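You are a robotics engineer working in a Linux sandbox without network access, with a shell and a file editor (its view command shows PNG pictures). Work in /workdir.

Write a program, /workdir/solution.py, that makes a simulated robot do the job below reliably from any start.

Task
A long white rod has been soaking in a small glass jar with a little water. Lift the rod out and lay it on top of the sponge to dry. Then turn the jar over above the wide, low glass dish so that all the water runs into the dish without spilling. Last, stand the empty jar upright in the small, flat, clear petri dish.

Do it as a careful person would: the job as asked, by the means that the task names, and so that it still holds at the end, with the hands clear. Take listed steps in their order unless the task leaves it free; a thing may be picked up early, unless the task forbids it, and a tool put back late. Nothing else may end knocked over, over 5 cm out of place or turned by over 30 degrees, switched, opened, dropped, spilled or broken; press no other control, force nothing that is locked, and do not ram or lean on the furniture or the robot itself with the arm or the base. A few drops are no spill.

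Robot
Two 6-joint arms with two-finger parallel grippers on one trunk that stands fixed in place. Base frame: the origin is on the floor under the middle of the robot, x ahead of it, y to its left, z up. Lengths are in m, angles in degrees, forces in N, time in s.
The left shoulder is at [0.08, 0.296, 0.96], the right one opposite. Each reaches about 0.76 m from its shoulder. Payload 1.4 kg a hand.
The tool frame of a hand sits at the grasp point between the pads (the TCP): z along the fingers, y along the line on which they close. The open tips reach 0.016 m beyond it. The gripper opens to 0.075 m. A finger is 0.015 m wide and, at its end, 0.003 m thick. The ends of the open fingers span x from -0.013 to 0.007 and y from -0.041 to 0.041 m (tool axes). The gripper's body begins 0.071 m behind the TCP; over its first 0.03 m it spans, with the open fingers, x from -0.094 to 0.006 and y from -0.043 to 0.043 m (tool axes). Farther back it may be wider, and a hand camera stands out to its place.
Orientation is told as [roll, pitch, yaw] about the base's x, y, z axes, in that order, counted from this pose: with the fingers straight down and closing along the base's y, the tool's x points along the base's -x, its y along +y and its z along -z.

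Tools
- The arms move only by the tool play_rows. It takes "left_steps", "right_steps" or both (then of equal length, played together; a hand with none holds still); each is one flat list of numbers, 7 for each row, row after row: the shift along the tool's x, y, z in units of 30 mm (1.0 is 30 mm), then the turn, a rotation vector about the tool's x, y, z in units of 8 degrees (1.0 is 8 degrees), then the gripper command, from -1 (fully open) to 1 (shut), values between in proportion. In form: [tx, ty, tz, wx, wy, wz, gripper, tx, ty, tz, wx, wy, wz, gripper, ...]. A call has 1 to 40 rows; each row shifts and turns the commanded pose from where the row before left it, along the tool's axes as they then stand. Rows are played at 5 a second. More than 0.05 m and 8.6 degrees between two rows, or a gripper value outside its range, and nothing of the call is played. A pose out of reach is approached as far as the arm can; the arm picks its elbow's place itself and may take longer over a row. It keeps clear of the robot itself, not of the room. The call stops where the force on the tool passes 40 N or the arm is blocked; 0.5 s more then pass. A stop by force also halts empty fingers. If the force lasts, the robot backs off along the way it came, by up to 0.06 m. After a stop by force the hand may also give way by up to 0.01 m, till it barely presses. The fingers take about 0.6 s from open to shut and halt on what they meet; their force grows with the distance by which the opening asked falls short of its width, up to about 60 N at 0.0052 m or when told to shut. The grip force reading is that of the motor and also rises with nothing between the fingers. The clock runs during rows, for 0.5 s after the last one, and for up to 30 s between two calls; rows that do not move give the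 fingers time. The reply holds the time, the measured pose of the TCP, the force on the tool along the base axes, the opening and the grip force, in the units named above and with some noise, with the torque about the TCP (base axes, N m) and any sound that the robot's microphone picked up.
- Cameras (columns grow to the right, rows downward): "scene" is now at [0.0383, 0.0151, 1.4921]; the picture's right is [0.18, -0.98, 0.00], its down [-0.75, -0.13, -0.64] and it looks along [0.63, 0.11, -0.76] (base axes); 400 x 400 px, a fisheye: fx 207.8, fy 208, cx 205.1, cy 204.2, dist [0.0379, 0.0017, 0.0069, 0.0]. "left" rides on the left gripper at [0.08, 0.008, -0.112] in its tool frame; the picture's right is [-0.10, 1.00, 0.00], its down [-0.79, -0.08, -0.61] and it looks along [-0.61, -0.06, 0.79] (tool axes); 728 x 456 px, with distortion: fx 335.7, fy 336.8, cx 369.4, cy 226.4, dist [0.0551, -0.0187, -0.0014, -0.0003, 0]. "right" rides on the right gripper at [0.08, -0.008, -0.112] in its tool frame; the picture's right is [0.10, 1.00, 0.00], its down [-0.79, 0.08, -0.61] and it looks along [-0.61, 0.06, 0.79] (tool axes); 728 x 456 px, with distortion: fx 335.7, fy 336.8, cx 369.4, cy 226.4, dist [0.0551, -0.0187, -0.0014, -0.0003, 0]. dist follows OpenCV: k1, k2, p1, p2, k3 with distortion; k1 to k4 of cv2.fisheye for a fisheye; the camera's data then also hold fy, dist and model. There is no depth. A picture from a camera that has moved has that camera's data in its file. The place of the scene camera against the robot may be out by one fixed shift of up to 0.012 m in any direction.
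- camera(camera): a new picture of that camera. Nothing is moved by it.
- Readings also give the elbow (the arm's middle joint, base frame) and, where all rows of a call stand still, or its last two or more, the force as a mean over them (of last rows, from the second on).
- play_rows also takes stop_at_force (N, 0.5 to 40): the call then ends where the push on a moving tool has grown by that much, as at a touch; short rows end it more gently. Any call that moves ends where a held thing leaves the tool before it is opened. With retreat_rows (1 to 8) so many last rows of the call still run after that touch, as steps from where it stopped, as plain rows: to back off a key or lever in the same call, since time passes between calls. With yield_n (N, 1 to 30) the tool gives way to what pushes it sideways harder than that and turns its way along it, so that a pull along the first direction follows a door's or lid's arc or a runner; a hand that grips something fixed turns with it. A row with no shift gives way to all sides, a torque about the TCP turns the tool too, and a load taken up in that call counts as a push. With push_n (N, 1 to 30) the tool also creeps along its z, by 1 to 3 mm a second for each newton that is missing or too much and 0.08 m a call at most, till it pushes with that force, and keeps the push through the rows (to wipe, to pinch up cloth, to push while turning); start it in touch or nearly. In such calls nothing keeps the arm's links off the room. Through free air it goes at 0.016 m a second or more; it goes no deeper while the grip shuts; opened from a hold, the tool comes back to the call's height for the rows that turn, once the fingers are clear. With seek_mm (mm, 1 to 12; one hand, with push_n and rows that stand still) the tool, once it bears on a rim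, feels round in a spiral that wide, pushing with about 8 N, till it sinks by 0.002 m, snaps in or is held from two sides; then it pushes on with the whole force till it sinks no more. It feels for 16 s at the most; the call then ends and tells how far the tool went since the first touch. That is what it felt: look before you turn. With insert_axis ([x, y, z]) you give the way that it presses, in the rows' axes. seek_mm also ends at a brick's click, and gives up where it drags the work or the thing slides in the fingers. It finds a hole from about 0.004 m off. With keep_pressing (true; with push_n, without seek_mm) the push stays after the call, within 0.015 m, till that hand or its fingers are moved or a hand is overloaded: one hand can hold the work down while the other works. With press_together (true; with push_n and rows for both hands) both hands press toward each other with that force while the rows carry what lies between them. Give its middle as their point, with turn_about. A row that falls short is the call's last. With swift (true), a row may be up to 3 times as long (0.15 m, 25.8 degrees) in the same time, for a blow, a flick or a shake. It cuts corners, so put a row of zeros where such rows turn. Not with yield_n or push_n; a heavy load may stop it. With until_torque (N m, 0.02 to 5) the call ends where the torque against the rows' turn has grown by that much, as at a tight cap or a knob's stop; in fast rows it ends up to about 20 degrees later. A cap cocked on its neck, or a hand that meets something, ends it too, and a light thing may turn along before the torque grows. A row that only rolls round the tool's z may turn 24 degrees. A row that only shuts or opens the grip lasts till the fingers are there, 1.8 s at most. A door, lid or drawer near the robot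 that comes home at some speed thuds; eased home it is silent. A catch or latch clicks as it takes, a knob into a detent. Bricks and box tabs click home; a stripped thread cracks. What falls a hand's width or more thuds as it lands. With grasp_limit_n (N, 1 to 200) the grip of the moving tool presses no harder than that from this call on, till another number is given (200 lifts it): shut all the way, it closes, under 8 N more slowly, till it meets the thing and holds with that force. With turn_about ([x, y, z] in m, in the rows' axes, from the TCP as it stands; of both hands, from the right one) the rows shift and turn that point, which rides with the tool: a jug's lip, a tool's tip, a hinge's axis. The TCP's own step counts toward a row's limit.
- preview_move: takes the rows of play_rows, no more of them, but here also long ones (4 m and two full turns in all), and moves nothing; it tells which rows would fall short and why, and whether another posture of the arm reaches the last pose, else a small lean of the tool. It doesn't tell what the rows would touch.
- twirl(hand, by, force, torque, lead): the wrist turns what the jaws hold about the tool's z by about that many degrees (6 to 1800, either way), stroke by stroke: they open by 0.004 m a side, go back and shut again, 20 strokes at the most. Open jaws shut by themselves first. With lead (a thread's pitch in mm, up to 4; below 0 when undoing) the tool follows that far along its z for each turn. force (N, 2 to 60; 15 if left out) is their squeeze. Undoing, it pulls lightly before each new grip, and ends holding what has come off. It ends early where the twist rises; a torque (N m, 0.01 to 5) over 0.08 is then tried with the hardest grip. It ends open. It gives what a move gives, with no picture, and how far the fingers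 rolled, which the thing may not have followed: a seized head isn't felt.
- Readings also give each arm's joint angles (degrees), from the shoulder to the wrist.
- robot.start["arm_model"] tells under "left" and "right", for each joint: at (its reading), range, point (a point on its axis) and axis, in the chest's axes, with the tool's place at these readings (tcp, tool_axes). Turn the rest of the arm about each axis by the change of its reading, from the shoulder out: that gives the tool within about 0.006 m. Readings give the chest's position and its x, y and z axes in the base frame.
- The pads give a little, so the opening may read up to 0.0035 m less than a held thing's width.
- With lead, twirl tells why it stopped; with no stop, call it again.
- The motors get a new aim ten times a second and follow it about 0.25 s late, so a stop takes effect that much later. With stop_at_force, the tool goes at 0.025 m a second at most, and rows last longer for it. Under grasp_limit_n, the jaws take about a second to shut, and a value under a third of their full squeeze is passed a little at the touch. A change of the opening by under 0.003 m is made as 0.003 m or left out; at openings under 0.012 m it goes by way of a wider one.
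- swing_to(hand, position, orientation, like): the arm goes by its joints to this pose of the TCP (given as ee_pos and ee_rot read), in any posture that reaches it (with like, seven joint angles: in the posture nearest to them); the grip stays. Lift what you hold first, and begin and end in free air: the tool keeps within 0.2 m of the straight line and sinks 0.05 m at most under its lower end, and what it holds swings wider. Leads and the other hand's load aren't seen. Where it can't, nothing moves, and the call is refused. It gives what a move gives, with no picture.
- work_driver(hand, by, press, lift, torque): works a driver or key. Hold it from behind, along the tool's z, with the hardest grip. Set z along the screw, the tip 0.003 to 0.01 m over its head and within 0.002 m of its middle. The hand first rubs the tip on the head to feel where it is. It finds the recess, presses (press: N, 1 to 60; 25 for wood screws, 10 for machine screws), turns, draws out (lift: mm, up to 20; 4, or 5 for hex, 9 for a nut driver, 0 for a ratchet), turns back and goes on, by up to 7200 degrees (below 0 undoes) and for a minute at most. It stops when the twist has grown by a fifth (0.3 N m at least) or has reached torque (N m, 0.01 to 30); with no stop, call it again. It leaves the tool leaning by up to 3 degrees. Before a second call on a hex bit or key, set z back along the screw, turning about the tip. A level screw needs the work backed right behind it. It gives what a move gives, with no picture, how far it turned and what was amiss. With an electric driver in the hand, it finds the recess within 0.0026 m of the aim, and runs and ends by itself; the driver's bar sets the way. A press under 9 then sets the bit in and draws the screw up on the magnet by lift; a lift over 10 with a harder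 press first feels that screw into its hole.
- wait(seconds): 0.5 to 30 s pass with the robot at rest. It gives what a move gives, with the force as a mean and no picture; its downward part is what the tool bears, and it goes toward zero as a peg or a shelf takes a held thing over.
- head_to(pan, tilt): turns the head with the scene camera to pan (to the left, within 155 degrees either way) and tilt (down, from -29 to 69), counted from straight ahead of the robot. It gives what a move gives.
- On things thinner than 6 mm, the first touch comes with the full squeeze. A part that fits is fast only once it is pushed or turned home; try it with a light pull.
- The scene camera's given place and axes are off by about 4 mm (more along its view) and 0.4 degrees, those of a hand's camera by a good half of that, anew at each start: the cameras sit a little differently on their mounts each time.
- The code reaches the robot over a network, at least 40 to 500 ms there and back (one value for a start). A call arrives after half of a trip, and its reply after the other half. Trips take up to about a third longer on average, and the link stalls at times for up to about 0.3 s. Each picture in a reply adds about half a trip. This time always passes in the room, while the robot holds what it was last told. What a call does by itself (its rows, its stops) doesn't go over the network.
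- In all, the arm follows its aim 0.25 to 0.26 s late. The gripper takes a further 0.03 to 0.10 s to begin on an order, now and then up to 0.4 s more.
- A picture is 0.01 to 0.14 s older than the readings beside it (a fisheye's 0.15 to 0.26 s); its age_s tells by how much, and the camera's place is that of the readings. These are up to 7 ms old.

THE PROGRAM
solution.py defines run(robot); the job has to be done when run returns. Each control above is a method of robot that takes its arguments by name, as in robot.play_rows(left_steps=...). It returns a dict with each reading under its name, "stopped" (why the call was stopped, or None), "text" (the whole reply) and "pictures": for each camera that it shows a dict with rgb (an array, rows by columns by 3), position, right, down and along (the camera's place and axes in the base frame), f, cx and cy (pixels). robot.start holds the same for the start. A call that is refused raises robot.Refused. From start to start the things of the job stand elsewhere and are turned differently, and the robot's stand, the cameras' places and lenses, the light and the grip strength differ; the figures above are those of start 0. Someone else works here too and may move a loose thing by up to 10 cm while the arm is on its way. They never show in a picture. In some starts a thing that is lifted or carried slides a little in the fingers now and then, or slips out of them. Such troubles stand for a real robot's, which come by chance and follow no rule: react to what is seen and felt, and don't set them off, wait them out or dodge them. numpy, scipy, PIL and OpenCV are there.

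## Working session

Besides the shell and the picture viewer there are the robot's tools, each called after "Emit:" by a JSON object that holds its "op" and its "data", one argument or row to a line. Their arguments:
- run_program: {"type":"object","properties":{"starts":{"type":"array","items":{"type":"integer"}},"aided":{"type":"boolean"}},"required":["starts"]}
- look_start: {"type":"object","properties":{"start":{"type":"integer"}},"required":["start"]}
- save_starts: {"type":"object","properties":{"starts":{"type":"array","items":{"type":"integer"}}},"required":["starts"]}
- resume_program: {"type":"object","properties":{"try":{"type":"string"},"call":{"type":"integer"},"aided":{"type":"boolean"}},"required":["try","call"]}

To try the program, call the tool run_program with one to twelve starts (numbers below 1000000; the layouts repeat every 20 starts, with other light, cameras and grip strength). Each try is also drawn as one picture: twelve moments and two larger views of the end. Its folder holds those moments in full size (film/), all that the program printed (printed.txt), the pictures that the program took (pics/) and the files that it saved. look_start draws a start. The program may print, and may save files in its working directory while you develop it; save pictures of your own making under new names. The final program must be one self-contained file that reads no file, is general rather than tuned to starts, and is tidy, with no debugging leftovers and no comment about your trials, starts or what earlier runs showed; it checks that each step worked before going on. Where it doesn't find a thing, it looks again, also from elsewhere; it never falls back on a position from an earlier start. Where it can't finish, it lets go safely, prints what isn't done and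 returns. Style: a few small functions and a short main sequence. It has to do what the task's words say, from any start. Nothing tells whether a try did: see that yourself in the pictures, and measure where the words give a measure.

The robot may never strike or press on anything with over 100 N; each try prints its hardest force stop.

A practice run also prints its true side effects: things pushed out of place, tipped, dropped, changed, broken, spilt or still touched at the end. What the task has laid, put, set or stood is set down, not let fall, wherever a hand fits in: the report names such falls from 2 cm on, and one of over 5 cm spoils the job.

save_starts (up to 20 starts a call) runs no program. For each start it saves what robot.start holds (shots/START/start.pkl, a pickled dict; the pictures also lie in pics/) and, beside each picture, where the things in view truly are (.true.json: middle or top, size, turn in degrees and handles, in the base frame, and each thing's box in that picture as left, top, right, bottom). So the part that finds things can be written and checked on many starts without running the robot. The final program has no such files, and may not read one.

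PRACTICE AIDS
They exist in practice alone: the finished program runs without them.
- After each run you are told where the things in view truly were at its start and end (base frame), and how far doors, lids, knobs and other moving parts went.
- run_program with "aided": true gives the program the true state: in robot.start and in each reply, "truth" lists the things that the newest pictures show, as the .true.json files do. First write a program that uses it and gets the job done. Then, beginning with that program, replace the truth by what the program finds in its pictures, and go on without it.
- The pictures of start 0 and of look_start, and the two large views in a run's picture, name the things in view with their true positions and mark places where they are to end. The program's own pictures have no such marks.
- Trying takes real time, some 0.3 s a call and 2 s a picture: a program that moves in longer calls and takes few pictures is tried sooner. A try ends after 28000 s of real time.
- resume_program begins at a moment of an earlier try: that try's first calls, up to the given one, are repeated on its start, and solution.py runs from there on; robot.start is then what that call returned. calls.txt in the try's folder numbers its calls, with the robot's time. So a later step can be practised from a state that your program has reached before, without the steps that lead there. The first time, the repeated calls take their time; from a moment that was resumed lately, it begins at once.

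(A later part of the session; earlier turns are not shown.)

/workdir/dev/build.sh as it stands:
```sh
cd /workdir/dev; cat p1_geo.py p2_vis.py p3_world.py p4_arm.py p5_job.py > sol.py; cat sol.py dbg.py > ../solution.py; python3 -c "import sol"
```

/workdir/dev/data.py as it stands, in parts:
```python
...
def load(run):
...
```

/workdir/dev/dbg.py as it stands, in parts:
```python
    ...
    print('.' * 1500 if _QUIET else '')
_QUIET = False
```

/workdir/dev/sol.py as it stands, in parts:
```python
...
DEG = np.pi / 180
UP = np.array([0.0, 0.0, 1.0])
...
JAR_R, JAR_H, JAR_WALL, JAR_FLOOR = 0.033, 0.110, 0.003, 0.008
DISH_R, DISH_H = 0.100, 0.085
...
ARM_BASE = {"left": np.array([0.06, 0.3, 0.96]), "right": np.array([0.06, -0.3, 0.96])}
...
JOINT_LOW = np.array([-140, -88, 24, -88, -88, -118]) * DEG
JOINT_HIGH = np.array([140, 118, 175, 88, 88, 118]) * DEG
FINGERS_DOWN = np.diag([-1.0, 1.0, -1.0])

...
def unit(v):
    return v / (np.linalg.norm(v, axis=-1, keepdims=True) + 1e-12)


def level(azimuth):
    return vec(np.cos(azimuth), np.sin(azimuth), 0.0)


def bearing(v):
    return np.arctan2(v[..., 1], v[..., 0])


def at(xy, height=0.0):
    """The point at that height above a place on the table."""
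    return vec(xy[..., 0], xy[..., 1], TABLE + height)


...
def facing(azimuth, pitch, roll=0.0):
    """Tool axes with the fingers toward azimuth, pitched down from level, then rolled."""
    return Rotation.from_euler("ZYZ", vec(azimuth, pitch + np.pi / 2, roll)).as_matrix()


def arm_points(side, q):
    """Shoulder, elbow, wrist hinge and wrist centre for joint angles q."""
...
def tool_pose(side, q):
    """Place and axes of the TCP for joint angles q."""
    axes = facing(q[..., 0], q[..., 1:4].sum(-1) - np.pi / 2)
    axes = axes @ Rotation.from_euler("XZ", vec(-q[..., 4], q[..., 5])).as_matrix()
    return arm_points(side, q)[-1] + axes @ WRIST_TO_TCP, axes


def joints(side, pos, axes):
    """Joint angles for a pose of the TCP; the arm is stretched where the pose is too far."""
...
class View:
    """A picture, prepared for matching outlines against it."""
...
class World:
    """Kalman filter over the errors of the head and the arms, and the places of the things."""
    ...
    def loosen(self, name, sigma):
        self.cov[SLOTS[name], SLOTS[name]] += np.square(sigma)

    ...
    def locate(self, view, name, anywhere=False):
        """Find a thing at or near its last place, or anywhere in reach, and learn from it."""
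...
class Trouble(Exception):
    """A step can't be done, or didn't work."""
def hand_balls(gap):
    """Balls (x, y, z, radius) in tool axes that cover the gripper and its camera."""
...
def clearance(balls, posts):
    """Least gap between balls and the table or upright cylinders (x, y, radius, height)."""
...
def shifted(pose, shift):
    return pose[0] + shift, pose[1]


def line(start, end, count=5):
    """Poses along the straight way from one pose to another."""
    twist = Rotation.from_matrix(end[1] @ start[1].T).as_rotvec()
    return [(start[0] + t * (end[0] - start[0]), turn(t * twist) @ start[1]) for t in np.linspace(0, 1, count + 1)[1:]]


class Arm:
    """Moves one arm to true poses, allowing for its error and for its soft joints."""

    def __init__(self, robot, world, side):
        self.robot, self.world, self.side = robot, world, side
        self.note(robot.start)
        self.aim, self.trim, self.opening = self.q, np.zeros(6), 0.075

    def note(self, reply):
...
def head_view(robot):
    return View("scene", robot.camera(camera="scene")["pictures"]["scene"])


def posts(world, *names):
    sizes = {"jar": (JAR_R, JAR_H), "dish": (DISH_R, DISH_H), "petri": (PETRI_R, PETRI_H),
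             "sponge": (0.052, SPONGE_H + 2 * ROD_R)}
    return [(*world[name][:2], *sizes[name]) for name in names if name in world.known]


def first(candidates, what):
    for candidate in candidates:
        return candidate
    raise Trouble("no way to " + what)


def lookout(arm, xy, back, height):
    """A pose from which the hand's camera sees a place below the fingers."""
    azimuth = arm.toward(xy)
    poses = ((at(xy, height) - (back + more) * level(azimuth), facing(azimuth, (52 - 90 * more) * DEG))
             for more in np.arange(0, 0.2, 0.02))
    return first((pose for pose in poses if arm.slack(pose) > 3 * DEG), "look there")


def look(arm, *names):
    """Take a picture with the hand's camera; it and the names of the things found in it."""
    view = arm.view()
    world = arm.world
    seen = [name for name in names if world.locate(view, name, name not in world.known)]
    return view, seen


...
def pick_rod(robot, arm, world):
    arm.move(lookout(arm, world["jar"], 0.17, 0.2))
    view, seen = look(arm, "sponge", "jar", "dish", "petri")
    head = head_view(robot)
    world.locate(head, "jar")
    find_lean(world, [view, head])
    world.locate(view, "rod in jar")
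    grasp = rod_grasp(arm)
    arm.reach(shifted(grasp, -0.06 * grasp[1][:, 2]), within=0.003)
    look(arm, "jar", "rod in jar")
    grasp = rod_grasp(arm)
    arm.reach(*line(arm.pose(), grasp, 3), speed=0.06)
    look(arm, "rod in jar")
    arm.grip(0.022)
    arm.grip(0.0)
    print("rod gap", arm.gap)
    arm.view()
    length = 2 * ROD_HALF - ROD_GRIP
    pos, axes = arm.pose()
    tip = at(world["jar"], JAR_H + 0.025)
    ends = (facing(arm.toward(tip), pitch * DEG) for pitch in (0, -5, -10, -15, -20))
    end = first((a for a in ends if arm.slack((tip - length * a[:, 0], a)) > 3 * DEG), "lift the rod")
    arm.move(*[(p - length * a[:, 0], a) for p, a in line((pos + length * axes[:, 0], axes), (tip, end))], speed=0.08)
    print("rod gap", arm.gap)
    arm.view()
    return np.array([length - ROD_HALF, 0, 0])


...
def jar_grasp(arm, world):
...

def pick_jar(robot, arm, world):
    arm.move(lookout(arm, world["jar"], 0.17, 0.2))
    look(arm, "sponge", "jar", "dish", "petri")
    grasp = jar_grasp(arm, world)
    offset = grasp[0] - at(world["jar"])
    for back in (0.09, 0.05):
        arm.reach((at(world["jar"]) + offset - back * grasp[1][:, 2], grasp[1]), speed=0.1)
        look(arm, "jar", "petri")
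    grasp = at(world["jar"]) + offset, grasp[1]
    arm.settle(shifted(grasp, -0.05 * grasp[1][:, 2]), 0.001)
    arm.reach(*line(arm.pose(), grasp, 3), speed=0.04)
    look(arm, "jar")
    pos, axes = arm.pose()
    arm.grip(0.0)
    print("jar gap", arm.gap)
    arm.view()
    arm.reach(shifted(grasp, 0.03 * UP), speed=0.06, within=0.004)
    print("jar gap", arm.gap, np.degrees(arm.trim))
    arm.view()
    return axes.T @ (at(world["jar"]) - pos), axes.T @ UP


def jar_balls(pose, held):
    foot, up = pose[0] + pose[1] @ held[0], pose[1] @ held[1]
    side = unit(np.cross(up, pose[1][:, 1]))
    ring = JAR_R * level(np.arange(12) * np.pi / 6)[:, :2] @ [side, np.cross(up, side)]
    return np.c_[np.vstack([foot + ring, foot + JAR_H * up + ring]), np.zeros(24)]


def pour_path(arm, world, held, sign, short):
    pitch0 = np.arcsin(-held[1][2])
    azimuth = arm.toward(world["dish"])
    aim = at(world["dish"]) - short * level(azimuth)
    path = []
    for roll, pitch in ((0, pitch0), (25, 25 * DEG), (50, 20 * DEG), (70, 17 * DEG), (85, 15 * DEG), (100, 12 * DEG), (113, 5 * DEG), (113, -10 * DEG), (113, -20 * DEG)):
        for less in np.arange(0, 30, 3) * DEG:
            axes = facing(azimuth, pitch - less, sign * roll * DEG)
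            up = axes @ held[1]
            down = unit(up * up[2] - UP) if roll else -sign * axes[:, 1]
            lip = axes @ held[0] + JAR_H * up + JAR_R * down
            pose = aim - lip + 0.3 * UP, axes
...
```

Emit:
{"op": "run_program", "data": {
  "starts": [5],
  "aided": true
}}

```text
start 5: the program ran to its end; ended at 74 s after 26 calls; force stops 5, the hardest at 40 N; side effects: none; picture: runs/014_start5/film.png
truly, at the start (base frame, m): white stirring rod middle [0.651, -0.029, 0.98], turned -45.0 degrees; sponge middle [0.515, -0.084, 0.896]; rod jar middle [0.636, -0.014, 0.935], turned -45.0 degrees; crystallising dish middle [0.602, 0.195, 0.922], turned -37.0 degrees; petri dish middle [0.632, -0.16, 0.887], turned -132.0 degrees; lab wipes box middle [0.545, 0.468, 1.051], turned -56.0 degrees; masking tape roll middle [0.771, -0.255, 0.904], turned -45.0 degrees
truly, at the end (base frame, m): white stirring rod middle [0.651, -0.029, 0.98], turned -45.0 degrees; sponge middle [0.515, -0.084, 0.896]; rod jar middle [0.636, -0.014, 0.935], turned -45.0 degrees; crystallising dish middle [0.602, 0.195, 0.922], turned -37.0 degrees; petri dish middle [0.632, -0.16, 0.887], turned -132.0 degrees; masking tape roll middle [0.771, -0.255, 0.904], turned -45.0 degrees; yellow spray bottle middle [0.715, -0.642, 1.06], turned -10.0 degrees; lab wipes box middle [0.545, 0.468, 1.051], turned -56.0 degrees; calculator middle [0.94, -0.315, 0.89], turned -65.0 degrees; yellow spray bottle trigger middle [0.743, -0.647, 1.185], turned to -0.0 degrees (shut 0.0, open 20.0)
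truly, parts that move: yellow spray bottle trigger turns from 0 (shut) to 20 (open) degrees: -0 at the start, -0 to -0 on the way, -0 at the end
long 0 12.3 lag 84 [0.5652, -0.3819, 0.9139] [1.7, -0.1, 1.3] stopped in row 32 (right hand): the force on the tool passed its limit at 40 N (the readings are from after the stop); the commanded pose is now the measured one
fast 0 16.5 lag 108 [0.5658, -0.3814, 0.914] [2.1, -0.3, 2.8] stopped in row 10 (right hand): the force on the tool passed its limit at 40 N (the readings are from after the stop); the commanded pose is now the measured one
four 0 19.6 lag 1 [0.5602, -0.3802, 0.9394] [0.6, 0.8, 2.1] None
four 1 21.0 lag 2 [0.5609, -0.3805, 0.9276] [3.4, 1.8, 1.1] None
four 2 22.4 lag 3 [0.5604, -0.3805, 0.9166] [-2.3, 0.9, 2.2] None
four 3 23.8 lag 11 [0.5606, -0.3801, 0.913] [-0.1, 0.9, 7.3] None
four 4 25.2 lag 22 [0.5603, -0.3809, 0.9115] [-5.4, 2.2, 12.8] None
four 5 26.6 lag 32 [0.5602, -0.3808, 0.91] [-10.9, 4.1, 17.4] None
four 6 28.0 lag 43 [0.5622, -0.3809, 0.9089] [-15.7, 4.7, 19.0] None
four 7 29.1 lag 60 [0.5638, -0.3817, 0.9137] [1.0, 0.2, 2.8] stopped in row 3 (right hand): the force on the tool passed its limit at 40 N (the readings are from after the stop); the commanded pose is now the measured one
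eight 0 33.0 lag 2 [0.5607, -0.38, 0.9361] [-0.2, 0.0, 2.0] None
eight 1 35.2 lag 3 [0.5616, -0.38, 0.9213] [0.0, 0.3, 1.9] None
eight 2 37.4 lag 11 [0.5614, -0.3801, 0.913] [-1.2, 0.7, 7.1] None
eight 3 39.6 lag 25 [0.5612, -0.3805, 0.9111] [-6.1, 2.1, 13.8] None
eight 4 41.8 lag 39 [0.5637, -0.3808, 0.9093] [-12.7, 4.2, 17.6] None
eight 5 44.0 lag 55 [0.5716, -0.3825, 0.9086] [-14.9, 5.6, 20.4] None
eight 6 46.4 lag 76 [0.5837, -0.385, 0.9144] [-1.7, 0.4, 2.5] stopped in row 8 (right hand): the force on the tool passed its limit at 40 N (the readings are from after the stop); the commanded pose is now the measured one
slow 0 57.0 lag 4 [0.5574, -0.3797, 0.914] [-0.3, 0.0, 3.3] None
slow 1 65.5 lag 39 [0.5569, -0.38, 0.9091] [-12.5, 4.1, 19.8] None
slow 2 73.5 lag 85 [0.5779, -0.3845, 0.9147] [0.0, 1.3, 2.0] stopped in row 37 (right hand): the force on the tool passed its limit at 40 N (the readings are from after the stop); the commanded pose is now the measured one
```

```bash
cd /workdir; cat > solution.py <<'E'
import numpy as np
def run(robot):
    r=robot.start
    def show(tag,r):
        print(tag,r['clock'],r['right_ee_pos'],r['right_ee_rot'],r['right_joint angles'],r['right_contact_force'],r['right_moment'],r['stopped']);return r
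    show('start',r)
    p,o=np.array(r['right_ee_pos']),r['right_ee_rot']
    show('wait',robot.wait(seconds=2))
    for d in ([0,0,0],[-0.05,-0.03,0],[-0.05,-0.03,0.03],[-0.05,-0.03,0]):
        r=show(str((p+d).round(4)),robot.swing_to(hand='right',position=list(p+d),orientation=o))
        show('  rows',robot.play_rows(right_steps=[0,0,0,0,0,0,1]*5))
    print(r['text'][-400:])
E
```

```text
(no output)
```

Emit:
{"op": "resume_program", "data": {
  "try": "010_start5",
  "call": 65,
  "aided": true
}}

```text
start 5: the program ran to its end; ended at 113 s after 9 calls; force stops 0; side effects: rod jar is still touched; picture: runs/015_start5/film.png
truly, at the start (base frame, m): white stirring rod middle [0.651, -0.029, 0.98], turned -45.0 degrees; sponge middle [0.515, -0.084, 0.896]; rod jar middle [0.636, -0.014, 0.935], turned -45.0 degrees; crystallising dish middle [0.602, 0.195, 0.922], turned -37.0 degrees; petri dish middle [0.632, -0.16, 0.887], turned -132.0 degrees; lab wipes box middle [0.545, 0.468, 1.051], turned -56.0 degrees; masking tape roll middle [0.771, -0.255, 0.904], turned -45.0 degrees
truly, at the end (base frame, m): white stirring rod middle [0.514, -0.077, 0.916], turned -173.0 degrees; sponge middle [0.515, -0.084, 0.896]; rod jar middle [0.545, -0.063, 1.014], turned -46.0 degrees; crystallising dish middle [0.602, 0.195, 0.922], turned -37.0 degrees; petri dish middle [0.632, -0.16, 0.887], turned -132.0 degrees; lab wipes box middle [0.545, 0.468, 1.051], turned -56.0 degrees; masking tape roll middle [0.771, -0.255, 0.904], turned -45.0 degrees
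start 100.4 [0.6018, -0.02, 1.0758] [-1.7, -55.1, 27.9] [27.8, 45.5, 0.0, 33.8, 45.6, 91.6, -0.1] [-1.0, -0.6, -6.5] [0.0, -0.13, -0.01] None
wait 103.0 [0.6018, -0.0198, 1.0765] [-1.7, -55.2, 27.9] [27.8, 45.5, 0.0, 33.7, 45.6, 91.6, -0.1] [3.0, 1.7, -3.0] [0.0, -0.11, -0.01] None
[ 0.6018 -0.02    1.0758] 103.8 [0.5948, -0.0222, 1.0591] [-1.6, -51.7, 27.9] [27.9, 45.7, 0.0, 35.1, 47.5, 91.6, 0.0] [0.9, 0.0, -1.6] [0.02, 0.03, 0.04] None
  rows 105.4 [0.5954, -0.0229, 1.0592] [-1.6, -51.7, 27.8] [27.8, 45.8, 0.0, 35.0, 47.5, 91.6, 0.0] [-3.7, -2.3, -3.9] [0.0, -0.02, 0.01] None
[ 0.5518 -0.05    1.0758] 106.6 [0.5464, -0.0517, 1.0551] [-1.6, -51.0, 27.5] [27.5, 26.7, 0.0, 66.8, 35.5, 91.6, 0.0] [9.1, 5.0, 2.4] [-0.05, 0.09, -0.03] None
  rows 108.2 [0.5464, -0.0518, 1.0539] [-1.6, -50.9, 27.5] [27.6, 26.8, 0.0, 67.0, 35.3, 91.6, 0.0] [5.9, 4.0, 0.4] [-0.04, 0.04, -0.02] None
[ 0.5518 -0.05    1.1058] 109.1 [0.5461, -0.0522, 1.0931] [-1.6, -52.6, 27.5] [27.5, 27.6, 0.0, 57.7, 42.2, 91.6, 0.0] [-10.7, -4.8, -9.8] [0.08, -0.14, -0.07] None
  rows 110.7 [0.5457, -0.0525, 1.0926] [-1.6, -52.4, 27.5] [27.5, 27.6, 0.0, 57.7, 42.3, 91.6, 0.0] [-5.0, -2.2, -5.5] [0.06, -0.1, -0.04] None
[ 0.5518 -0.05    1.0758] 111.6 [0.5463, -0.0516, 1.0424] [-1.6, -49.6, 27.5] [27.5, 27.6, 0.0, 67.5, 35.3, 91.7, 0.0] [9.0, 5.5, 0.7] [-0.03, 0.08, 0.0] None
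  rows 113.2 [0.5465, -0.0519, 1.0424] [-1.6, -49.6, 27.5] [27.5, 27.7, 0.0, 67.5, 35.3, 91.6, 0.0] [6.4, 4.1, -0.9] [-0.02, 0.05, -0.06] None
0.0516, 1.0424]
right_ee_rot: [-1.6, -49.6, 27.5]
right_contact_force: [9.0, 5.5, 0.7]
right_moment: [-0.03, 0.08, 0.0]
right_finger_gap: 0.0626
right_finger_force: 51.2
right_joint angles: [27.5, 27.6, 0.0, 67.5, 35.3, 91.7, 0.0]
right_elbow: [0.1859, -0.2342, 1.194]
chest position: [-0.0001, -0.0, 0.9601]
chest axes: [[1.0, 0.0, 0.0], [0.0, 1.0, 0.0], [0.0, 0.0, 1.0]]
head pan, tilt: [0.1, 45.0]
```

```bash
cd /workdir/dev; cat > ex.py <<'E'
import pickle,sys,numpy as np
st,L=pickle.load(open('../runs/010_start5/log.pkl','rb'))
rows=[e for e in L if e['n']==72][0]['args']['right_steps']
open('../solution.py','w').write('''
import numpy as np
from scipy.spatial.transform import Rotation
def run(robot):
    def go(tag,rows,**k):
        r=robot.play_rows(right_steps=[float(x) for x in rows],**k)
        print(tag,r['clock'],r['right_ee_pos'],r['right_ee_rot'],r['right_joint angles'],r['right_contact_force'],r['stopped'],[(t['centre'],t.get('tilt')) for t in r['truth'] if t['name'] in('rod jar','crystallising dish')])
    rows=%r
    Z=[0,0,0,0,0,0,1]
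    R=Rotation.from_euler("xyz", robot.start["right_ee_rot"], degrees=True).as_matrix() @ np.diag([-1.,1,-1])
    print(robot.start['right_ee_pos'],robot.start['right_ee_rot'])
    %s
'''%(rows,sys.argv[1]))
E
python3 ex.py "go('9+still',rows[:63]+Z*6)"
```

```text
(no output)
```

Emit:
{"op": "resume_program", "data": {
  "try": "010_start5",
  "call": 71,
  "aided": true
}}

```text
start 5: the program ran to its end; ended at 114 s after 1 calls; force stops 0; side effects: rod jar tipped; rod jar is still touched; picture: runs/016_start5/film.png
truly, at the start (base frame, m): white stirring rod middle [0.651, -0.029, 0.98], turned -45.0 degrees; sponge middle [0.515, -0.084, 0.896]; rod jar middle [0.636, -0.014, 0.935], turned -45.0 degrees; crystallising dish middle [0.602, 0.195, 0.922], turned -37.0 degrees; petri dish middle [0.632, -0.16, 0.887], turned -132.0 degrees; lab wipes box middle [0.545, 0.468, 1.051], turned -56.0 degrees; masking tape roll middle [0.771, -0.255, 0.904], turned -45.0 degrees
truly, at the end (base frame, m): sponge middle [0.515, -0.084, 0.896]; rod jar middle [0.562, 0.227, 1.012], turned -54.0 degrees; crystallising dish middle [0.602, 0.195, 0.922], turned -37.0 degrees; petri dish middle [0.632, -0.16, 0.887], turned -132.0 degrees; lab wipes box middle [0.545, 0.468, 1.051], turned -56.0 degrees; grey spray bottle middle [0.607, 0.643, 1.035], turned -55.0 degrees
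[0.5555, 0.2312, 1.0713] [73.6, -40.2, -37.2]
9+still 114.1 [0.5551, 0.2299, 1.0487] [75.1, -21.9, -42.5] [44.3, 57.2, 0.0, 42.1, 4.6, 92.4, 68.0] [8.9, 9.5, -0.2] None [([0.562, 0.227, 1.012], 60), ([0.602, 0.195, 0.922], 0)]
```

```bash
cd /workdir/dev; python3 ex.py "go('same',rows); go('more',[0.01,-0.03,-0.02,0,0,0.2,1]*8)"
```

```text
(no output)
```

Emit:
{"op": "resume_program", "data": {
  "try": "010_start5",
  "call": 71,
  "aided": true
}}

```text
start 5: the program ran to its end; ended at 116 s after 2 calls; force stops 0; side effects: rod jar tipped; rod jar is still touched; glass dish is still touched; picture: runs/017_start5/film.png
truly, at the start (base frame, m): white stirring rod middle [0.651, -0.029, 0.98], turned -45.0 degrees; sponge middle [0.515, -0.084, 0.896]; rod jar middle [0.636, -0.014, 0.935], turned -45.0 degrees; crystallising dish middle [0.602, 0.195, 0.922], turned -37.0 degrees; petri dish middle [0.632, -0.16, 0.887], turned -132.0 degrees; lab wipes box middle [0.545, 0.468, 1.051], turned -56.0 degrees; masking tape roll middle [0.771, -0.255, 0.904], turned -45.0 degrees
truly, at the end (base frame, m): sponge middle [0.515, -0.084, 0.896]; rod jar middle [0.567, 0.215, 0.991], turned -69.0 degrees; crystallising dish middle [0.596, 0.199, 0.922], turned -40.0 degrees; petri dish middle [0.632, -0.16, 0.887], turned -132.0 degrees; lab wipes box middle [0.545, 0.468, 1.051], turned -56.0 degrees; grey spray bottle middle [0.607, 0.643, 1.035], turned -55.0 degrees
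[0.5555, 0.2312, 1.0713] [73.6, -40.2, -37.2]
same 113.6 [0.5537, 0.2253, 1.0339] [72.2, -21.6, -42.1] [44.2, 56.8, 0.0, 43.8, 5.9, 93.0, 68.3] [-1.3, -2.1, -0.8] stopped in row 10 (right hand): the arm was blocked; the commanded pose is now the measured one [([0.563, 0.22, 1.0], 59), ([0.601, 0.196, 0.922], 0)]
more 115.8 [0.5556, 0.22, 1.0241] [73.8, -10.0, -46.6] [43.6, 54.4, 0.0, 53.0, -1.4, 93.0, 80.4] [5.7, 3.3, 1.0] None [([0.567, 0.215, 0.991], 68), ([0.596, 0.199, 0.922], 0)]
```

```bash
cd /workdir/dev; python3 ex.py "go('a',rows[:63]+Z); go('roll',[0,0,0,0,0,0.09,1]*8); go('in',[0,0,-0.03,0,0,0,1]*12); go('in2',[0,0,-0.1,0,0,0.3,1]*6); go('in3',[0,0,-0.05,0,0,0.1,1]*20)"
```

```text
(no output)
```

Emit:
{"op": "resume_program", "data": {
  "try": "010_start5",
  "call": 71,
  "aided": true
}}

```text
start 5: the program ran to its end; ended at 126 s after 5 calls; force stops 0; side effects: rod jar tipped; rod jar is still touched; glass dish is still touched; picture: runs/018_start5/film.png
truly, at the start (base frame, m): white stirring rod middle [0.651, -0.029, 0.98], turned -45.0 degrees; sponge middle [0.515, -0.084, 0.896]; rod jar middle [0.636, -0.014, 0.935], turned -45.0 degrees; crystallising dish middle [0.602, 0.195, 0.922], turned -37.0 degrees; petri dish middle [0.632, -0.16, 0.887], turned -132.0 degrees; lab wipes box middle [0.545, 0.468, 1.051], turned -56.0 degrees; masking tape roll middle [0.771, -0.255, 0.904], turned -45.0 degrees
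truly, at the end (base frame, m): sponge middle [0.515, -0.084, 0.896]; rod jar middle [0.527, 0.193, 1.006], turned -144.0 degrees; crystallising dish middle [0.569, 0.187, 0.922], turned -48.0 degrees; petri dish middle [0.632, -0.16, 0.887], turned -132.0 degrees; lab wipes box middle [0.545, 0.468, 1.051], turned -56.0 degrees
[0.5564, 0.2315, 1.0654] [72.8, -40.2, -36.8]
a 113.6 [0.5568, 0.225, 1.0417] [73.5, -22.3, -42.9] [44.1, 56.9, 0.0, 43.0, 5.4, 93.3, 67.7] [-1.2, -2.3, -0.9] stopped in row 10 (right hand): the arm was blocked; the commanded pose is now the measured one [([0.564, 0.225, 1.004], 59), ([0.601, 0.197, 0.922], 0)]
roll 115.8 [0.559, 0.2219, 1.0262] [71.9, -17.7, -44.2] [43.8, 57.0, 0.0, 45.2, 5.1, 93.4, 72.5] [2.0, 0.8, -1.8] None [([0.566, 0.221, 0.989], 62), ([0.598, 0.2, 0.922], 0)]
in 118.8 [0.5526, 0.2172, 1.0217] [71.8, -17.6, -44.1] [43.8, 54.1, 0.0, 51.4, 1.8, 93.4, 72.6] [8.7, 7.6, -0.3] None [([0.56, 0.217, 0.984], 62), ([0.592, 0.199, 0.922], 0)]
in2 120.8 [0.539, 0.2071, 1.0247] [72.6, -3.9, -48.6] [43.9, 48.0, 0.0, 64.2, -4.8, 93.5, 87.0] [12.8, 10.1, -0.8] None [([0.547, 0.21, 0.99], 73), ([0.577, 0.192, 0.923], 0)]
in3 125.6 [0.517, 0.1886, 1.0367] [72.5, 11.5, -53.0] [44.1, 39.9, 0.0, 78.5, -11.2, 93.4, 103.1] [8.9, 7.2, -0.8] None [([0.527, 0.193, 1.006], 85), ([0.569, 0.187, 0.922], 0)]
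```

```bash
cd /workdir/dev; cat > lay.py <<'E'
import json,glob,numpy as np
def layout(s):
    T={}
    for f in glob.glob('../shots/%d/pics/*.true.json'%s):
        d=json.load(open(f)); d=d if isinstance(d,list) else d.get('things',d)
        for t in d: T[t['name']]=t
    return T
if __name__=='__main__':
  R=np.array([.06,-.3]);L=np.array([.06,.3])
  for s in range(20):
    T=layout(s);c={k:np.array(T[n]['centre'][:2]) for k,n in dict(j='rod jar',d='crystallising dish',p='petri dish',s='sponge').items() if n in T}
    n=np.linalg.norm
    u=(c['j']-R)/n(c['j']-R);v=np.array([-u[1],u[0]]);d=c['s']-c['j']
    print(s,' '.join('%s(%.2f,%.2f) R%.3f L%.3f'%(k,*c[k],n(c[k]-R),n(c[k]-L)) for k in 'jdp'),'| sp rel jar %.3f %.3f'%(d@u,d@v),'| jd %.3f jp %.3f sp %.3f sd %.3f'%(n(c['j']-c['d']),n(c['j']-c['p']),n(c['s']-c['p']),n(c['s']-c['d'])))
E
python3 lay.py
```

```text
0 j(0.60,-0.05) R0.596 L0.644 d(0.51,0.14) R0.629 L0.472 p(0.62,-0.19) R0.568 L0.744 | sp rel jar -0.127 -0.015 | jd 0.215 jp 0.144 sp 0.147 sd 0.260
1 j(0.64,-0.01) R0.643 L0.656 d(0.59,0.18) R0.718 L0.542 p(0.65,-0.17) R0.605 L0.759 | sp rel jar -0.099 0.076 | jd 0.204 jp 0.162 sp 0.231 sd 0.191
2 j(0.64,-0.01) R0.643 L0.656 d(0.58,0.16) R0.694 L0.542 p(0.73,-0.11) R0.695 L0.783 | sp rel jar -0.106 -0.095 | jd 0.178 jp 0.132 sp 0.150 sd 0.302
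3 j(0.67,0.02) R0.691 L0.673 d(0.66,0.22) R0.794 L0.603 p(0.63,-0.18) R0.580 L0.740 | sp rel jar -0.110 -0.020 | jd 0.202 jp 0.202 sp 0.135 sd 0.281
4 j(0.64,-0.01) R0.643 L0.656 d(0.60,0.18) R0.723 L0.548 p(0.55,-0.18) R0.508 L0.686 | sp rel jar -0.114 0.073 | jd 0.203 jp 0.183 sp 0.185 sd 0.207
5 j(0.64,-0.01) R0.643 L0.656 d(0.60,0.20) R0.734 L0.552 p(0.63,-0.16) R0.589 L0.734 | sp rel jar -0.140 -0.009 | jd 0.212 jp 0.146 sp 0.140 sd 0.292
6 j(0.64,-0.09) R0.615 L0.693 d(0.56,0.11) R0.648 L0.537 p(0.55,-0.26) R0.491 L0.742 | sp rel jar -0.121 0.056 | jd 0.208 jp 0.194 sp 0.189 sd 0.193
7 j(0.64,-0.01) R0.643 L0.656 d(0.56,0.18) R0.695 L0.516 p(0.67,-0.17) R0.627 L0.774 | sp rel jar -0.142 -0.052 | jd 0.208 jp 0.163 sp 0.150 sd 0.305
8 j(0.67,-0.05) R0.661 L0.705 d(0.63,0.12) R0.711 L0.596 p(0.63,-0.25) R0.576 L0.793 | sp rel jar -0.107 -0.009 | jd 0.179 jp 0.202 sp 0.160 sd 0.229
9 j(0.64,-0.01) R0.643 L0.656 d(0.56,0.18) R0.695 L0.516 p(0.55,-0.19) R0.504 L0.694 | sp rel jar -0.126 0.054 | jd 0.208 jp 0.195 sp 0.176 sd 0.212
10 j(0.64,-0.01) R0.643 L0.656 d(0.60,0.18) R0.730 L0.557 p(0.57,-0.09) R0.549 L0.636 | sp rel jar -0.117 0.117 | jd 0.201 jp 0.100 sp 0.152 sd 0.193
11 j(0.64,-0.01) R0.643 L0.656 d(0.59,0.17) R0.713 L0.546 p(0.59,-0.23) R0.533 L0.752 | sp rel jar -0.132 0.079 | jd 0.194 jp 0.226 sp 0.256 sd 0.208
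12 j(0.64,-0.01) R0.643 L0.656 d(0.56,0.18) R0.695 L0.516 p(0.59,-0.24) R0.535 L0.754 | sp rel jar -0.134 0.003 | jd 0.208 jp 0.227 sp 0.182 sd 0.255
13 j(0.60,-0.05) R0.596 L0.644 d(0.50,0.16) R0.637 L0.461 p(0.60,-0.20) R0.555 L0.736 | sp rel jar -0.129 0.024 | jd 0.233 jp 0.146 sp 0.173 sd 0.244
14 j(0.64,-0.01) R0.643 L0.656 d(0.59,0.18) R0.721 L0.545 p(0.56,-0.17) R0.512 L0.683 | sp rel jar -0.103 0.096 | jd 0.204 jp 0.176 sp 0.203 sd 0.184
15 j(0.60,0.02) R0.629 L0.609 d(0.56,0.20) R0.709 L0.512 p(0.53,-0.11) R0.508 L0.625 | sp rel jar -0.100 0.122 | jd 0.183 jp 0.149 sp 0.202 sd 0.166
16 j(0.64,-0.09) R0.615 L0.693 d(0.59,0.09) R0.652 L0.568 p(0.55,-0.30) R0.492 L0.773 | sp rel jar -0.118 0.014 | jd 0.178 jp 0.227 sp 0.186 sd 0.210
17 j(0.64,0.06) R0.678 L0.625 d(0.56,0.25) R0.745 L0.504 p(0.57,-0.16) R0.532 L0.692 | sp rel jar -0.120 -0.002 | jd 0.208 jp 0.230 sp 0.161 sd 0.260
18 j(0.64,-0.01) R0.643 L0.656 d(0.59,0.19) R0.725 L0.546 p(0.56,-0.17) R0.517 L0.688 | sp rel jar -0.096 0.080 | jd 0.208 jp 0.174 sp 0.192 sd 0.193
19 j(0.60,-0.05) R0.596 L0.644 d(0.55,0.12) R0.648 L0.523 p(0.53,-0.19) R0.487 L0.682 | sp rel jar -0.131 0.069 | jd 0.178 jp 0.156 sp 0.169 sd 0.192
```

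```bash
cd /workdir/dev; python3 - <<'E'
s=open('p4_arm.py').read()
a=s.index('class Arm:')
s=s[:a]+'''def sag(side, q):
    """How far each joint gives way under one newton of load."""
    pos = tool_pose(side, q)[0]
    levers = [(pos - point) @ level(q[0]) for point in arm_points(side, q)[:3]]
    return np.r_[0, levers / STIFFNESS, 0, 0]


class Arm:
    """Moves one arm to true poses, allowing for its error and for its soft joints."""

    def __init__(self, robot, world, side):
        self.robot, self.world, self.side = robot, world, side
        self.note(robot.start)
        self.aim = self.goal = self.q
        self.trim, self.lead, self.load, self.opening = np.zeros(6), np.zeros(6), 0.0, OPEN

    def note(self, reply):
        axes = Rotation.from_euler("xyz", reply[self.side + "_ee_rot"], degrees=True).as_matrix() @ FINGERS_DOWN
        self.q = joints(self.side, np.array(reply[self.side + "_ee_pos"]), axes)
        self.gap = reply[self.side + "_finger_gap"]

    def pose(self):
        return tool_pose(self.side, self.q + self.world[self.side])

    def readings(self, pose):
        """What the joints read when the tool truly is at that pose."""
        return joints(self.side, *pose) - self.world[self.side]

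    def toward(self, point):
        return bearing(point[:2] - ARM_BASE[self.side][:2])

    def slack(self, *poses):
        """How far the joints stay from their ends in these poses."""
        q = np.array([self.readings(pose) for pose in poses])
        return min((q - JOINT_LOW).min(), (JOINT_HIGH - q).min())

    def balls(self, pose, gap):
        """Balls that cover hand, wrist and forearm in this pose."""
        hand = hand_balls(gap)
        hand[:, :3] = pose[0] + hand[:, :3] @ pose[1].T
        _, elbow, hinge, _ = arm_points(self.side, joints(self.side, *pose))
        return np.vstack([hand, np.c_[np.linspace(hinge, (hinge + elbow) / 2, 3), [0.045] * 3]])

    def play(self, path, load=None, **options):
        """Follow a path of joint readings, one a row, while the load changes to a new value."""
        aims = [self.aim]
        for q, self.load in zip(path, np.linspace(self.load, self.load if load is None else load, len(path))):
            self.lead, self.goal = np.clip(self.lead + 3 * (q - self.goal), -FRICTION, FRICTION), q
            aim = q + self.lead + self.trim - self.load * sag(self.side, q)
            aims.append(np.clip(aim, JOINT_LOW - 1.5 * DEG, JOINT_HIGH + 1.5 * DEG))
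        pos, axes = tool_pose(self.side, np.array(aims))
        shifts = np.einsum("nji,nj->ni", axes[:-1], np.diff(pos, axis=0)) / 0.03
        turns = Rotation.from_matrix(axes[:-1].transpose(0, 2, 1) @ axes[1:]).as_rotvec(degrees=True) / 8
        rows = np.c_[shifts, turns, [1 - 2 * self.opening / OPEN] * len(path)]
        for start in range(0, len(rows), 40):
            reply = self.robot.play_rows(**{self.side + "_steps": rows[start:start + 40].ravel().tolist()}, **options)
            self.note(reply)
            if reply["stopped"]:
                self.aim = self.goal = self.q
                raise Trouble("the %s arm was stopped: %s" % (self.side, reply["stopped"]))
        self.aim = aims[-1]

    def move(self, *poses, speed=0.15, spin=30 * DEG):
        """Go through poses, easing in and out; between two of them the joints move evenly."""
        knots = np.vstack([self.goal, np.clip([self.readings(pose) for pose in poses], JOINT_LOW, JOINT_HIGH)])
        fine = np.vstack([np.linspace(a, b, 10, endpoint=False) for a, b in zip(knots, knots[1:])] + [knots[-1]])
        pos, axes = tool_pose(self.side, fine)
        angles = Rotation.from_matrix(axes[:-1].transpose(0, 2, 1) @ axes[1:]).magnitude()
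        times = np.r_[0, np.cumsum(np.maximum(np.linalg.norm(np.diff(pos, axis=0), axis=1) / speed, angles / spin) + 1e-6)]
        steps = np.r_[0.3, 0.7, np.ones(int(times[-1] * 5)), 0.7, 0.3]
        ticks = np.cumsum(steps) / steps.sum() * times[-1]
        self.play(np.array([np.interp(ticks, times, column) for column in fine.T]).T)

    def settle(self, within=0.0015):
        """Correct the aim until the tool is where it was last sent."""
        for _ in range(5):
            miss = self.goal - self.q
            pos = tool_pose(self.side, np.array([self.goal, self.q]))[0]
            if np.linalg.norm(pos[0] - pos[1]) < within and abs(miss).max() < 1.0 * DEG:
                break
            self.trim = np.clip(self.trim + 0.7 * miss, -3 * DEG, 3 * DEG)
            self.lead = np.clip(self.lead + 1.5 * miss, -FRICTION, FRICTION)
            self.play([self.goal] * 3)

    def reach(self, *poses, within=0.0015, **pace):
        self.move(*poses, **pace)
        self.settle(within)

    def bear(self, load):
        """Take up or give off a load without moving; it also bends the links a little."""
        bend = 0.25 * (load - self.load) * sag(self.side, self.q)
        self.world[self.side] += bend
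        self.world.loosen(self.side, 0.5 * bend)
        self.play(np.linspace(self.goal, self.goal - bend, 6), load)

    def grip(self, opening, rows=3, **options):
        self.opening = opening
        self.play([self.goal] * rows, **options)

    def view(self):
        self.world.loosen(self.side, 0.25 * DEG)
        return View(self.side, self.robot.camera(camera=self.side)["pictures"][self.side], self.q)


'''
open('p4_arm.py','w').write(s)
s=open('p1_geo.py').read()
s=s.replace('FINGERS_DOWN =','''STIFFNESS = np.array([65.0, 80.0, 10.0])
FRICTION = np.array([0.1, 0.7, 0.45, 0.55, 0.25, 0.2]) * DEG
OPEN = 0.075
FINGERS_DOWN =''')
open('p1_geo.py','w').write(s)
s=open('p5_job.py').read()
a=s.index('def pick_jar');b=s.index('def run(robot)')
s=s[:a]+'''def pick_jar(robot, arm, world):
    arm.move(lookout(arm, world["jar"], 0.17, 0.2))
    look(arm, "sponge", "jar", "dish", "petri")
    grasp = jar_grasp(arm, world)
    offset = grasp[0] - at(world["jar"])
    for back in (0.09, 0.05):
        arm.reach((at(world["jar"]) + offset - back * grasp[1][:, 2], grasp[1]), speed=0.1, within=0.003)
        look(arm, "jar")
    grasp = at(world["jar"]) + offset, grasp[1]
    arm.reach(shifted(grasp, -0.045 * grasp[1][:, 2]))
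    arm.reach(*line(arm.pose(), grasp, 3), speed=0.04)
    look(arm, "jar")
    pos, axes = arm.pose()
    arm.grip(0.0)
    print("jar gap", arm.gap)
    arm.view()
    arm.bear(2.3)
    arm.reach(shifted(grasp, 0.03 * UP), speed=0.06, within=0.004)
    print("jar gap", arm.gap, np.degrees(arm.trim))
    arm.view()
    return axes.T @ (at(world["jar"]) - pos), axes.T @ UP


def jar_balls(pose, held):
    foot, up = pose[0] + pose[1] @ held[0], pose[1] @ held[1]
    side = unit(np.cross(up, pose[1][:, 1]))
    ring = JAR_R * level(np.arange(12) * np.pi / 6)[:, :2] @ [side, np.cross(up, side)]
    return np.c_[np.vstack([foot + ring, foot + JAR_H * up + ring]), np.zeros(24)]


POUR = np.array([(0, 30, 0), (30, 25, 0), (55, 20, 0), (72, 17, 0), (87, 15, 0), (101, 15, 0), (113, 12, 0),
                 (114, -2, 0), (119, -16, 18), (128, -28, 28)]) * DEG


def pour_pose(arm, held, roll, pitch, swing, short):
    world, sign = arm.world, 1 if arm.side == "left" else -1
    azimuth = arm.toward(world["dish"])
    aim = at(world["dish"], 0.2) - short * level(azimuth) + 0.015 * sign * level(azimuth + np.pi / 2)
    axes = facing(azimuth + sign * swing, pitch, sign * roll)
    up = axes @ held[1]
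    pose = aim - axes @ held[0] - JAR_H * up - JAR_R * np.sin(roll) * unit(up * up[2] - UP), axes
    for _ in range(3):
        balls = np.vstack([arm.balls(pose, 2 * JAR_R), jar_balls(pose, held)])
        pose = shifted(pose, (0.03 - clearance(balls, [(*world["dish"], DISH_R + 0.03, DISH_H)] + posts(world, "sponge"))) * UP)
    return pose


def pour_path(arm, held):
    def nearest(stage, shorts):
        poses = (pour_pose(arm, held, *stage, short) for short in shorts)
        return next((pose for pose in poses if arm.slack(pose) > 1 * DEG), None)
    for short in np.arange(0, 0.051, 0.01):
        main = [nearest(stage, [short]) for stage in POUR[3:8]]
        if all(main):
            path = [nearest(stage, np.arange(short, 0.2, 0.01)) for stage in POUR[:3]] + main
            path += [nearest(stage, np.arange(short, 0.051, 0.01)) for stage in POUR[8:]]
            for p in path:
                if p: print("pour", short, p[0], round(np.degrees(np.arccos((p[1] @ held[1])[2]))), np.degrees(arm.readings(p)).round())
            return [pose for pose in path if pose]
    raise Trouble("the dish is out of reach")


def pour(robot, arm, world, held):
    path = pour_path(arm, held)
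    pos, axes = arm.pose()
    azimuth = bearing(axes[:, 2])
    highs = ((pos + (path[0][0][2] - pos[2]) * UP - back * level(azimuth), facing(azimuth, POUR[0, 1])) for back in np.arange(0, 0.2, 0.01))
    high = first((pose for pose in highs if arm.slack(pose) > 2 * DEG), "lift the jar")
    arm.reach(high, speed=0.1, within=0.006)
    look(arm, "dish")
    world.locate(head_view(robot), "dish")
    path = pour_path(arm, held)
    arm.reach(path[0], speed=0.1, within=0.006)
    look(arm, "dish")
    for pose in path[1:]:
        arm.reach(pose, spin=15 * DEG, within=0.008)
        arm.view()
    head_view(robot)
    robot.wait(seconds=2)
    arm.view()
    arm.move(*path[-2::-1], high)
    print("jar gap", arm.gap)
    arm.view()


def stand_jar(robot, arm, world, held):
    pitch0 = np.arcsin(-held[1][2])
    azimuth = arm.toward(world["petri"])
    axes = facing(azimuth, pitch0)
    arm.move((at(world["petri"], 0.2) - 0.14 * level(azimuth) + 0.1 * level(azimuth + np.pi / 2), facing(azimuth, 55 * DEG)))
    look(arm, "petri", "sponge")
    arm.move((at(world["petri"], 0.15) - 0.1 * level(azimuth) + 0.085 * level(azimuth + np.pi / 2), facing(azimuth, 45 * DEG)))
    look(arm, "petri")
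    pose = at(world["petri"], 0.002) - axes @ held[0], axes
    arm.reach(shifted(pose, 0.05 * UP), speed=0.1, within=0.003)
    arm.view()
    arm.reach(shifted(pose, 0.024 * UP), speed=0.05)
    arm.view()
    for h in np.arange(0.02, -0.02, -0.004):
        arm.move(shifted(pose, h * UP), speed=0.02)
        print("down", round(h, 3), ((arm.pose()[0] - pose[0]) * 1000).round(1), np.degrees(arm.q - arm.goal).round(1))
        if arm.pose()[0][2] - pose[0][2] - h > 0.007:
            break
    arm.view()
    arm.goal = arm.readings((np.r_[pose[0][:2], arm.pose()[0][2]], axes))
    arm.trim *= 0
    arm.bear(0)
    print("unloaded", ((arm.pose()[0] - pose[0]) * 1000).round(1), np.degrees(arm.q - arm.goal).round(1))
    arm.grip(0.075)
    print("open", ((arm.pose()[0] - pose[0]) * 1000).round(1), np.degrees(arm.q - arm.goal).round(1))
    arm.view()
    arm.move(*line(arm.pose(), shifted(arm.pose(), -0.09 * axes[:, 2]), 3), speed=0.06)
    arm.move(lookout(arm, world["petri"], 0.2, 0.22))
    look(arm, "petri", "sponge")
    head_view(robot)


'''+s[b:]
s=s.replace('''    print("rod gap", arm.gap)
    arm.view()
    length''','''    print("rod gap", arm.gap)
    length''')
open('p5_job.py','w').write(s)
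E
sh build.sh; python3 - <<'E'
import sys; sys.path.insert(0,'/workdir/dev')
from sol import *
np.set_printoptions(precision=3,suppress=True)
class Rb: start={'right_ee_rot':[0,0,0],'right_ee_pos':[.4,-.3,.88],'right_finger_gap':.075}
w=World();w['right']=np.array([-0.4,2.,-2.5,5.6,1.5,0.3])*DEG;w['dish']=[.598,.203];w['sponge']=[.51,-.08,0];w.known|={'dish','sponge'}
arm=Arm(Rb,w,'right');p=40*DEG;up=np.array([-np.cos(p),0,-np.sin(p)])
pour_path(arm,(-0.065*up-[0,0,.004],up))
E
```

```text
pour 0.05 [0.543 0.131 1.063] 10 [42. 51. 29. 35. -0. -1.]
pour 0.05 [0.581 0.128 1.066] 29 [ 41.  53.  30.  27.   1. -31.]
pour 0.05 [0.611 0.137 1.06 ] 51 [ 41.  54.  37.  14.   1. -56.]
pour 0.05 [0.628 0.151 1.051] 66 [ 42.  58.  37.   7.   0. -73.]
pour 0.05 [0.625 0.153 1.042] 78 [ 42.  54.  51.  -5.  -0. -88.]
pour 0.05 [0.62  0.156 1.043] 89 [  43.   52.   56.   -8.   -1. -101.]
pour 0.05 [0.614 0.159 1.052] 99 [  43.   51.   62.  -15.   -1. -113.]
pour 0.05 [0.607 0.158 1.075] 110 [  44.   51.   70.  -38.   -2. -114.]
```

```bash
cd /workdir/dev; cat > tp.py <<'E'
from sol import *
np.set_printoptions(precision=3,suppress=True)
class Rb: start={'right_ee_rot':[0,0,0],'right_ee_pos':[.4,-.3,.88],'right_finger_gap':.075}
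w=World();w['right']=np.array([-0.4,2.,-2.5,5.6,1.5,0.3])*DEG;w['dish']=[.598,.203];w['sponge']=[.51,-.08,0];w.known|={'dish','sponge'}
arm=Arm(Rb,w,'right');p=40*DEG;up=np.array([-np.cos(p),0,-np.sin(p)]);held=(-0.065*up-[0,0,.004],up)
for st in [(114,-15,0),(114,-25,0),(119,-16,18),(119,-16,-18),(128,-28,28),(128,-28,-28),(125,-22,-25),(135,-30,-35)]:
  for sh in (0.02,0.05):
    p=pour_pose(arm,held,*np.radians(st),sh);print(st,sh,p[0], round(np.degrees(np.arccos((p[1] @ held[1])[2]))), np.degrees(arm.readings(p)).round())
E
python3 tp.py
```

```text
(114, -15, 0) 0.02 [0.622 0.177 1.093] 118 [  44.   64.   52.  -46.   -2. -114.]
(114, -15, 0) 0.05 [0.6   0.156 1.093] 118 [  44.   55.   69.  -55.   -2. -114.]
(114, -25, 0) 0.02 [0.616 0.176 1.117] 124 [  44.   71.   42.  -53.   -2. -115.]
(114, -25, 0) 0.05 [0.595 0.155 1.104] 124 [  44.   61.   64.  -66.   -2. -115.]
(119, -16, 18) 0.02 [0.617 0.17  1.099] 122 [  48.   72.   38.  -42.  -23. -126.]
(119, -16, 18) 0.05 [0.595 0.149 1.099] 122 [  48.   60.   61.  -54.  -23. -126.]
(119, -16, -18) 0.02 [0.618 0.185 1.099] 122 [  40.   66.   50.  -48.   19. -113.]
(119, -16, -18) 0.05 [0.596 0.165 1.099] 122 [  40.   56.   68.  -57.   20. -113.]
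(128, -28, 28) 0.02 [0.606 0.17  1.135] 136 [  49.   85.   16.  -49.  -31. -146.]
(128, -28, 28) 0.05 [0.584 0.15  1.127] 136 [  50.   76.   34.  -59.  -31. -146.]
(128, -28, -28) 0.02 [0.607 0.184 1.132] 136 [  38.   85.   16.  -48.   27. -111.]
(128, -28, -28) 0.05 [0.585 0.164 1.117] 136 [  38.   67.   56.  -70.   27. -111.]
(125, -22, -25) 0.02 [0.611 0.185 1.113] 130 [  39.   72.   41.  -53.   26. -113.]
(125, -22, -25) 0.05 [0.589 0.165 1.11 ] 130 [  38.   61.   63.  -64.   26. -113.]
(135, -30, -35) 0.02 [0.603 0.184 1.141] 142 [  37.   85.   16.  -54.   33. -112.]
(135, -30, -35) 0.05 [0.581 0.164 1.136] 142 [  37.   71.   45.  -69.   34. -111.]
```

```bash
cd /workdir/dev; sed -i 's/(119, -16, 18), (128, -28, 28)/(121, -15, -20), (132, -27, -32)/' p5_job.py; sed -i 's/^_QUIET = False/_QUIET = True/' dbg.py; sh build.sh
```

```text
(no output)
```

Emit:
{"op": "run_program", "data": {
  "starts": [5],
  "aided": true
}}

```text
start 5: the program ran to its end; ended at 165 s after 116 calls; force stops 0; side effects: rod jar tipped; rod jar is still touched; picture: runs/019_start5/film.png
truly, at the start (base frame, m): white stirring rod middle [0.651, -0.029, 0.98], turned -45.0 degrees; sponge middle [0.515, -0.084, 0.896]; rod jar middle [0.636, -0.014, 0.935], turned -45.0 degrees; crystallising dish middle [0.602, 0.195, 0.922], turned -37.0 degrees; petri dish middle [0.632, -0.16, 0.887], turned -132.0 degrees; lab wipes box middle [0.545, 0.468, 1.051], turned -56.0 degrees; masking tape roll middle [0.771, -0.255, 0.904], turned -45.0 degrees
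truly, at the end (base frame, m): sponge middle [0.515, -0.084, 0.896]; rod jar middle [0.641, 0.139, 1.008], turned 57.0 degrees; crystallising dish middle [0.603, 0.195, 0.922], turned -37.0 degrees; petri dish middle [0.632, -0.16, 0.887], turned -132.0 degrees; lab wipes box middle [0.545, 0.468, 1.051], turned -56.0 degrees; masking tape roll middle [0.771, -0.255, 0.904], turned -45.0 degrees
ght hand): the arm was blocked; the commanded pose is now the measured one
Traceback (most recent call last):
  File "solution.py", line 827, in run
    try: _run(spy)
         ~~~~^^^^^
  File "solution.py", line 783, in run
    pour(robot, arm, world, held)
    ~~~~^^^^^^^^^^^^^^^^^^^^^^^^^
  File "solution.py", line 734, in pour
    arm.reach(pose, spin=15 * DEG, within=0.008)
    ~~~~~~~~~^^^^^^^^^^^^^^^^^^^^^^^^^^^^^^^^^^^
  File "solution.py", line 486, in reach
    self.move(*poses, **pace)
    ~~~~~~~~~^^^^^^^^^^^^^^^^
  File "solution.py", line 472, in move
    self.play(np.array([np.interp(ticks, times, column) for column in fine.T]).T)
    ~~~~~~~~~^^^^^^^^^^^^^^^^^^^^^^^^^^^^^^^^^^^^^^^^^^^^^^^^^^^^^^^^^^^^^^^^^^^^
  File "solution.py", line 460, in play
    raise Trouble("the %s arm was stopped: %s" % (self.side, reply["stopped"]))
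<run_path>.Trouble: the right arm was stopped: stopped in row 9 (right hand): the arm was blocked; the commanded pose is now the measured one
............................................................................................................................................................................................................................................................................................................................................................................................................................................................................................................................................................................................................................................................................................................................................................................................................................................................................................................................................................................................................................................................................................................................................................................................................................................................................................................................................................................................................................................................................................................................................................
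```

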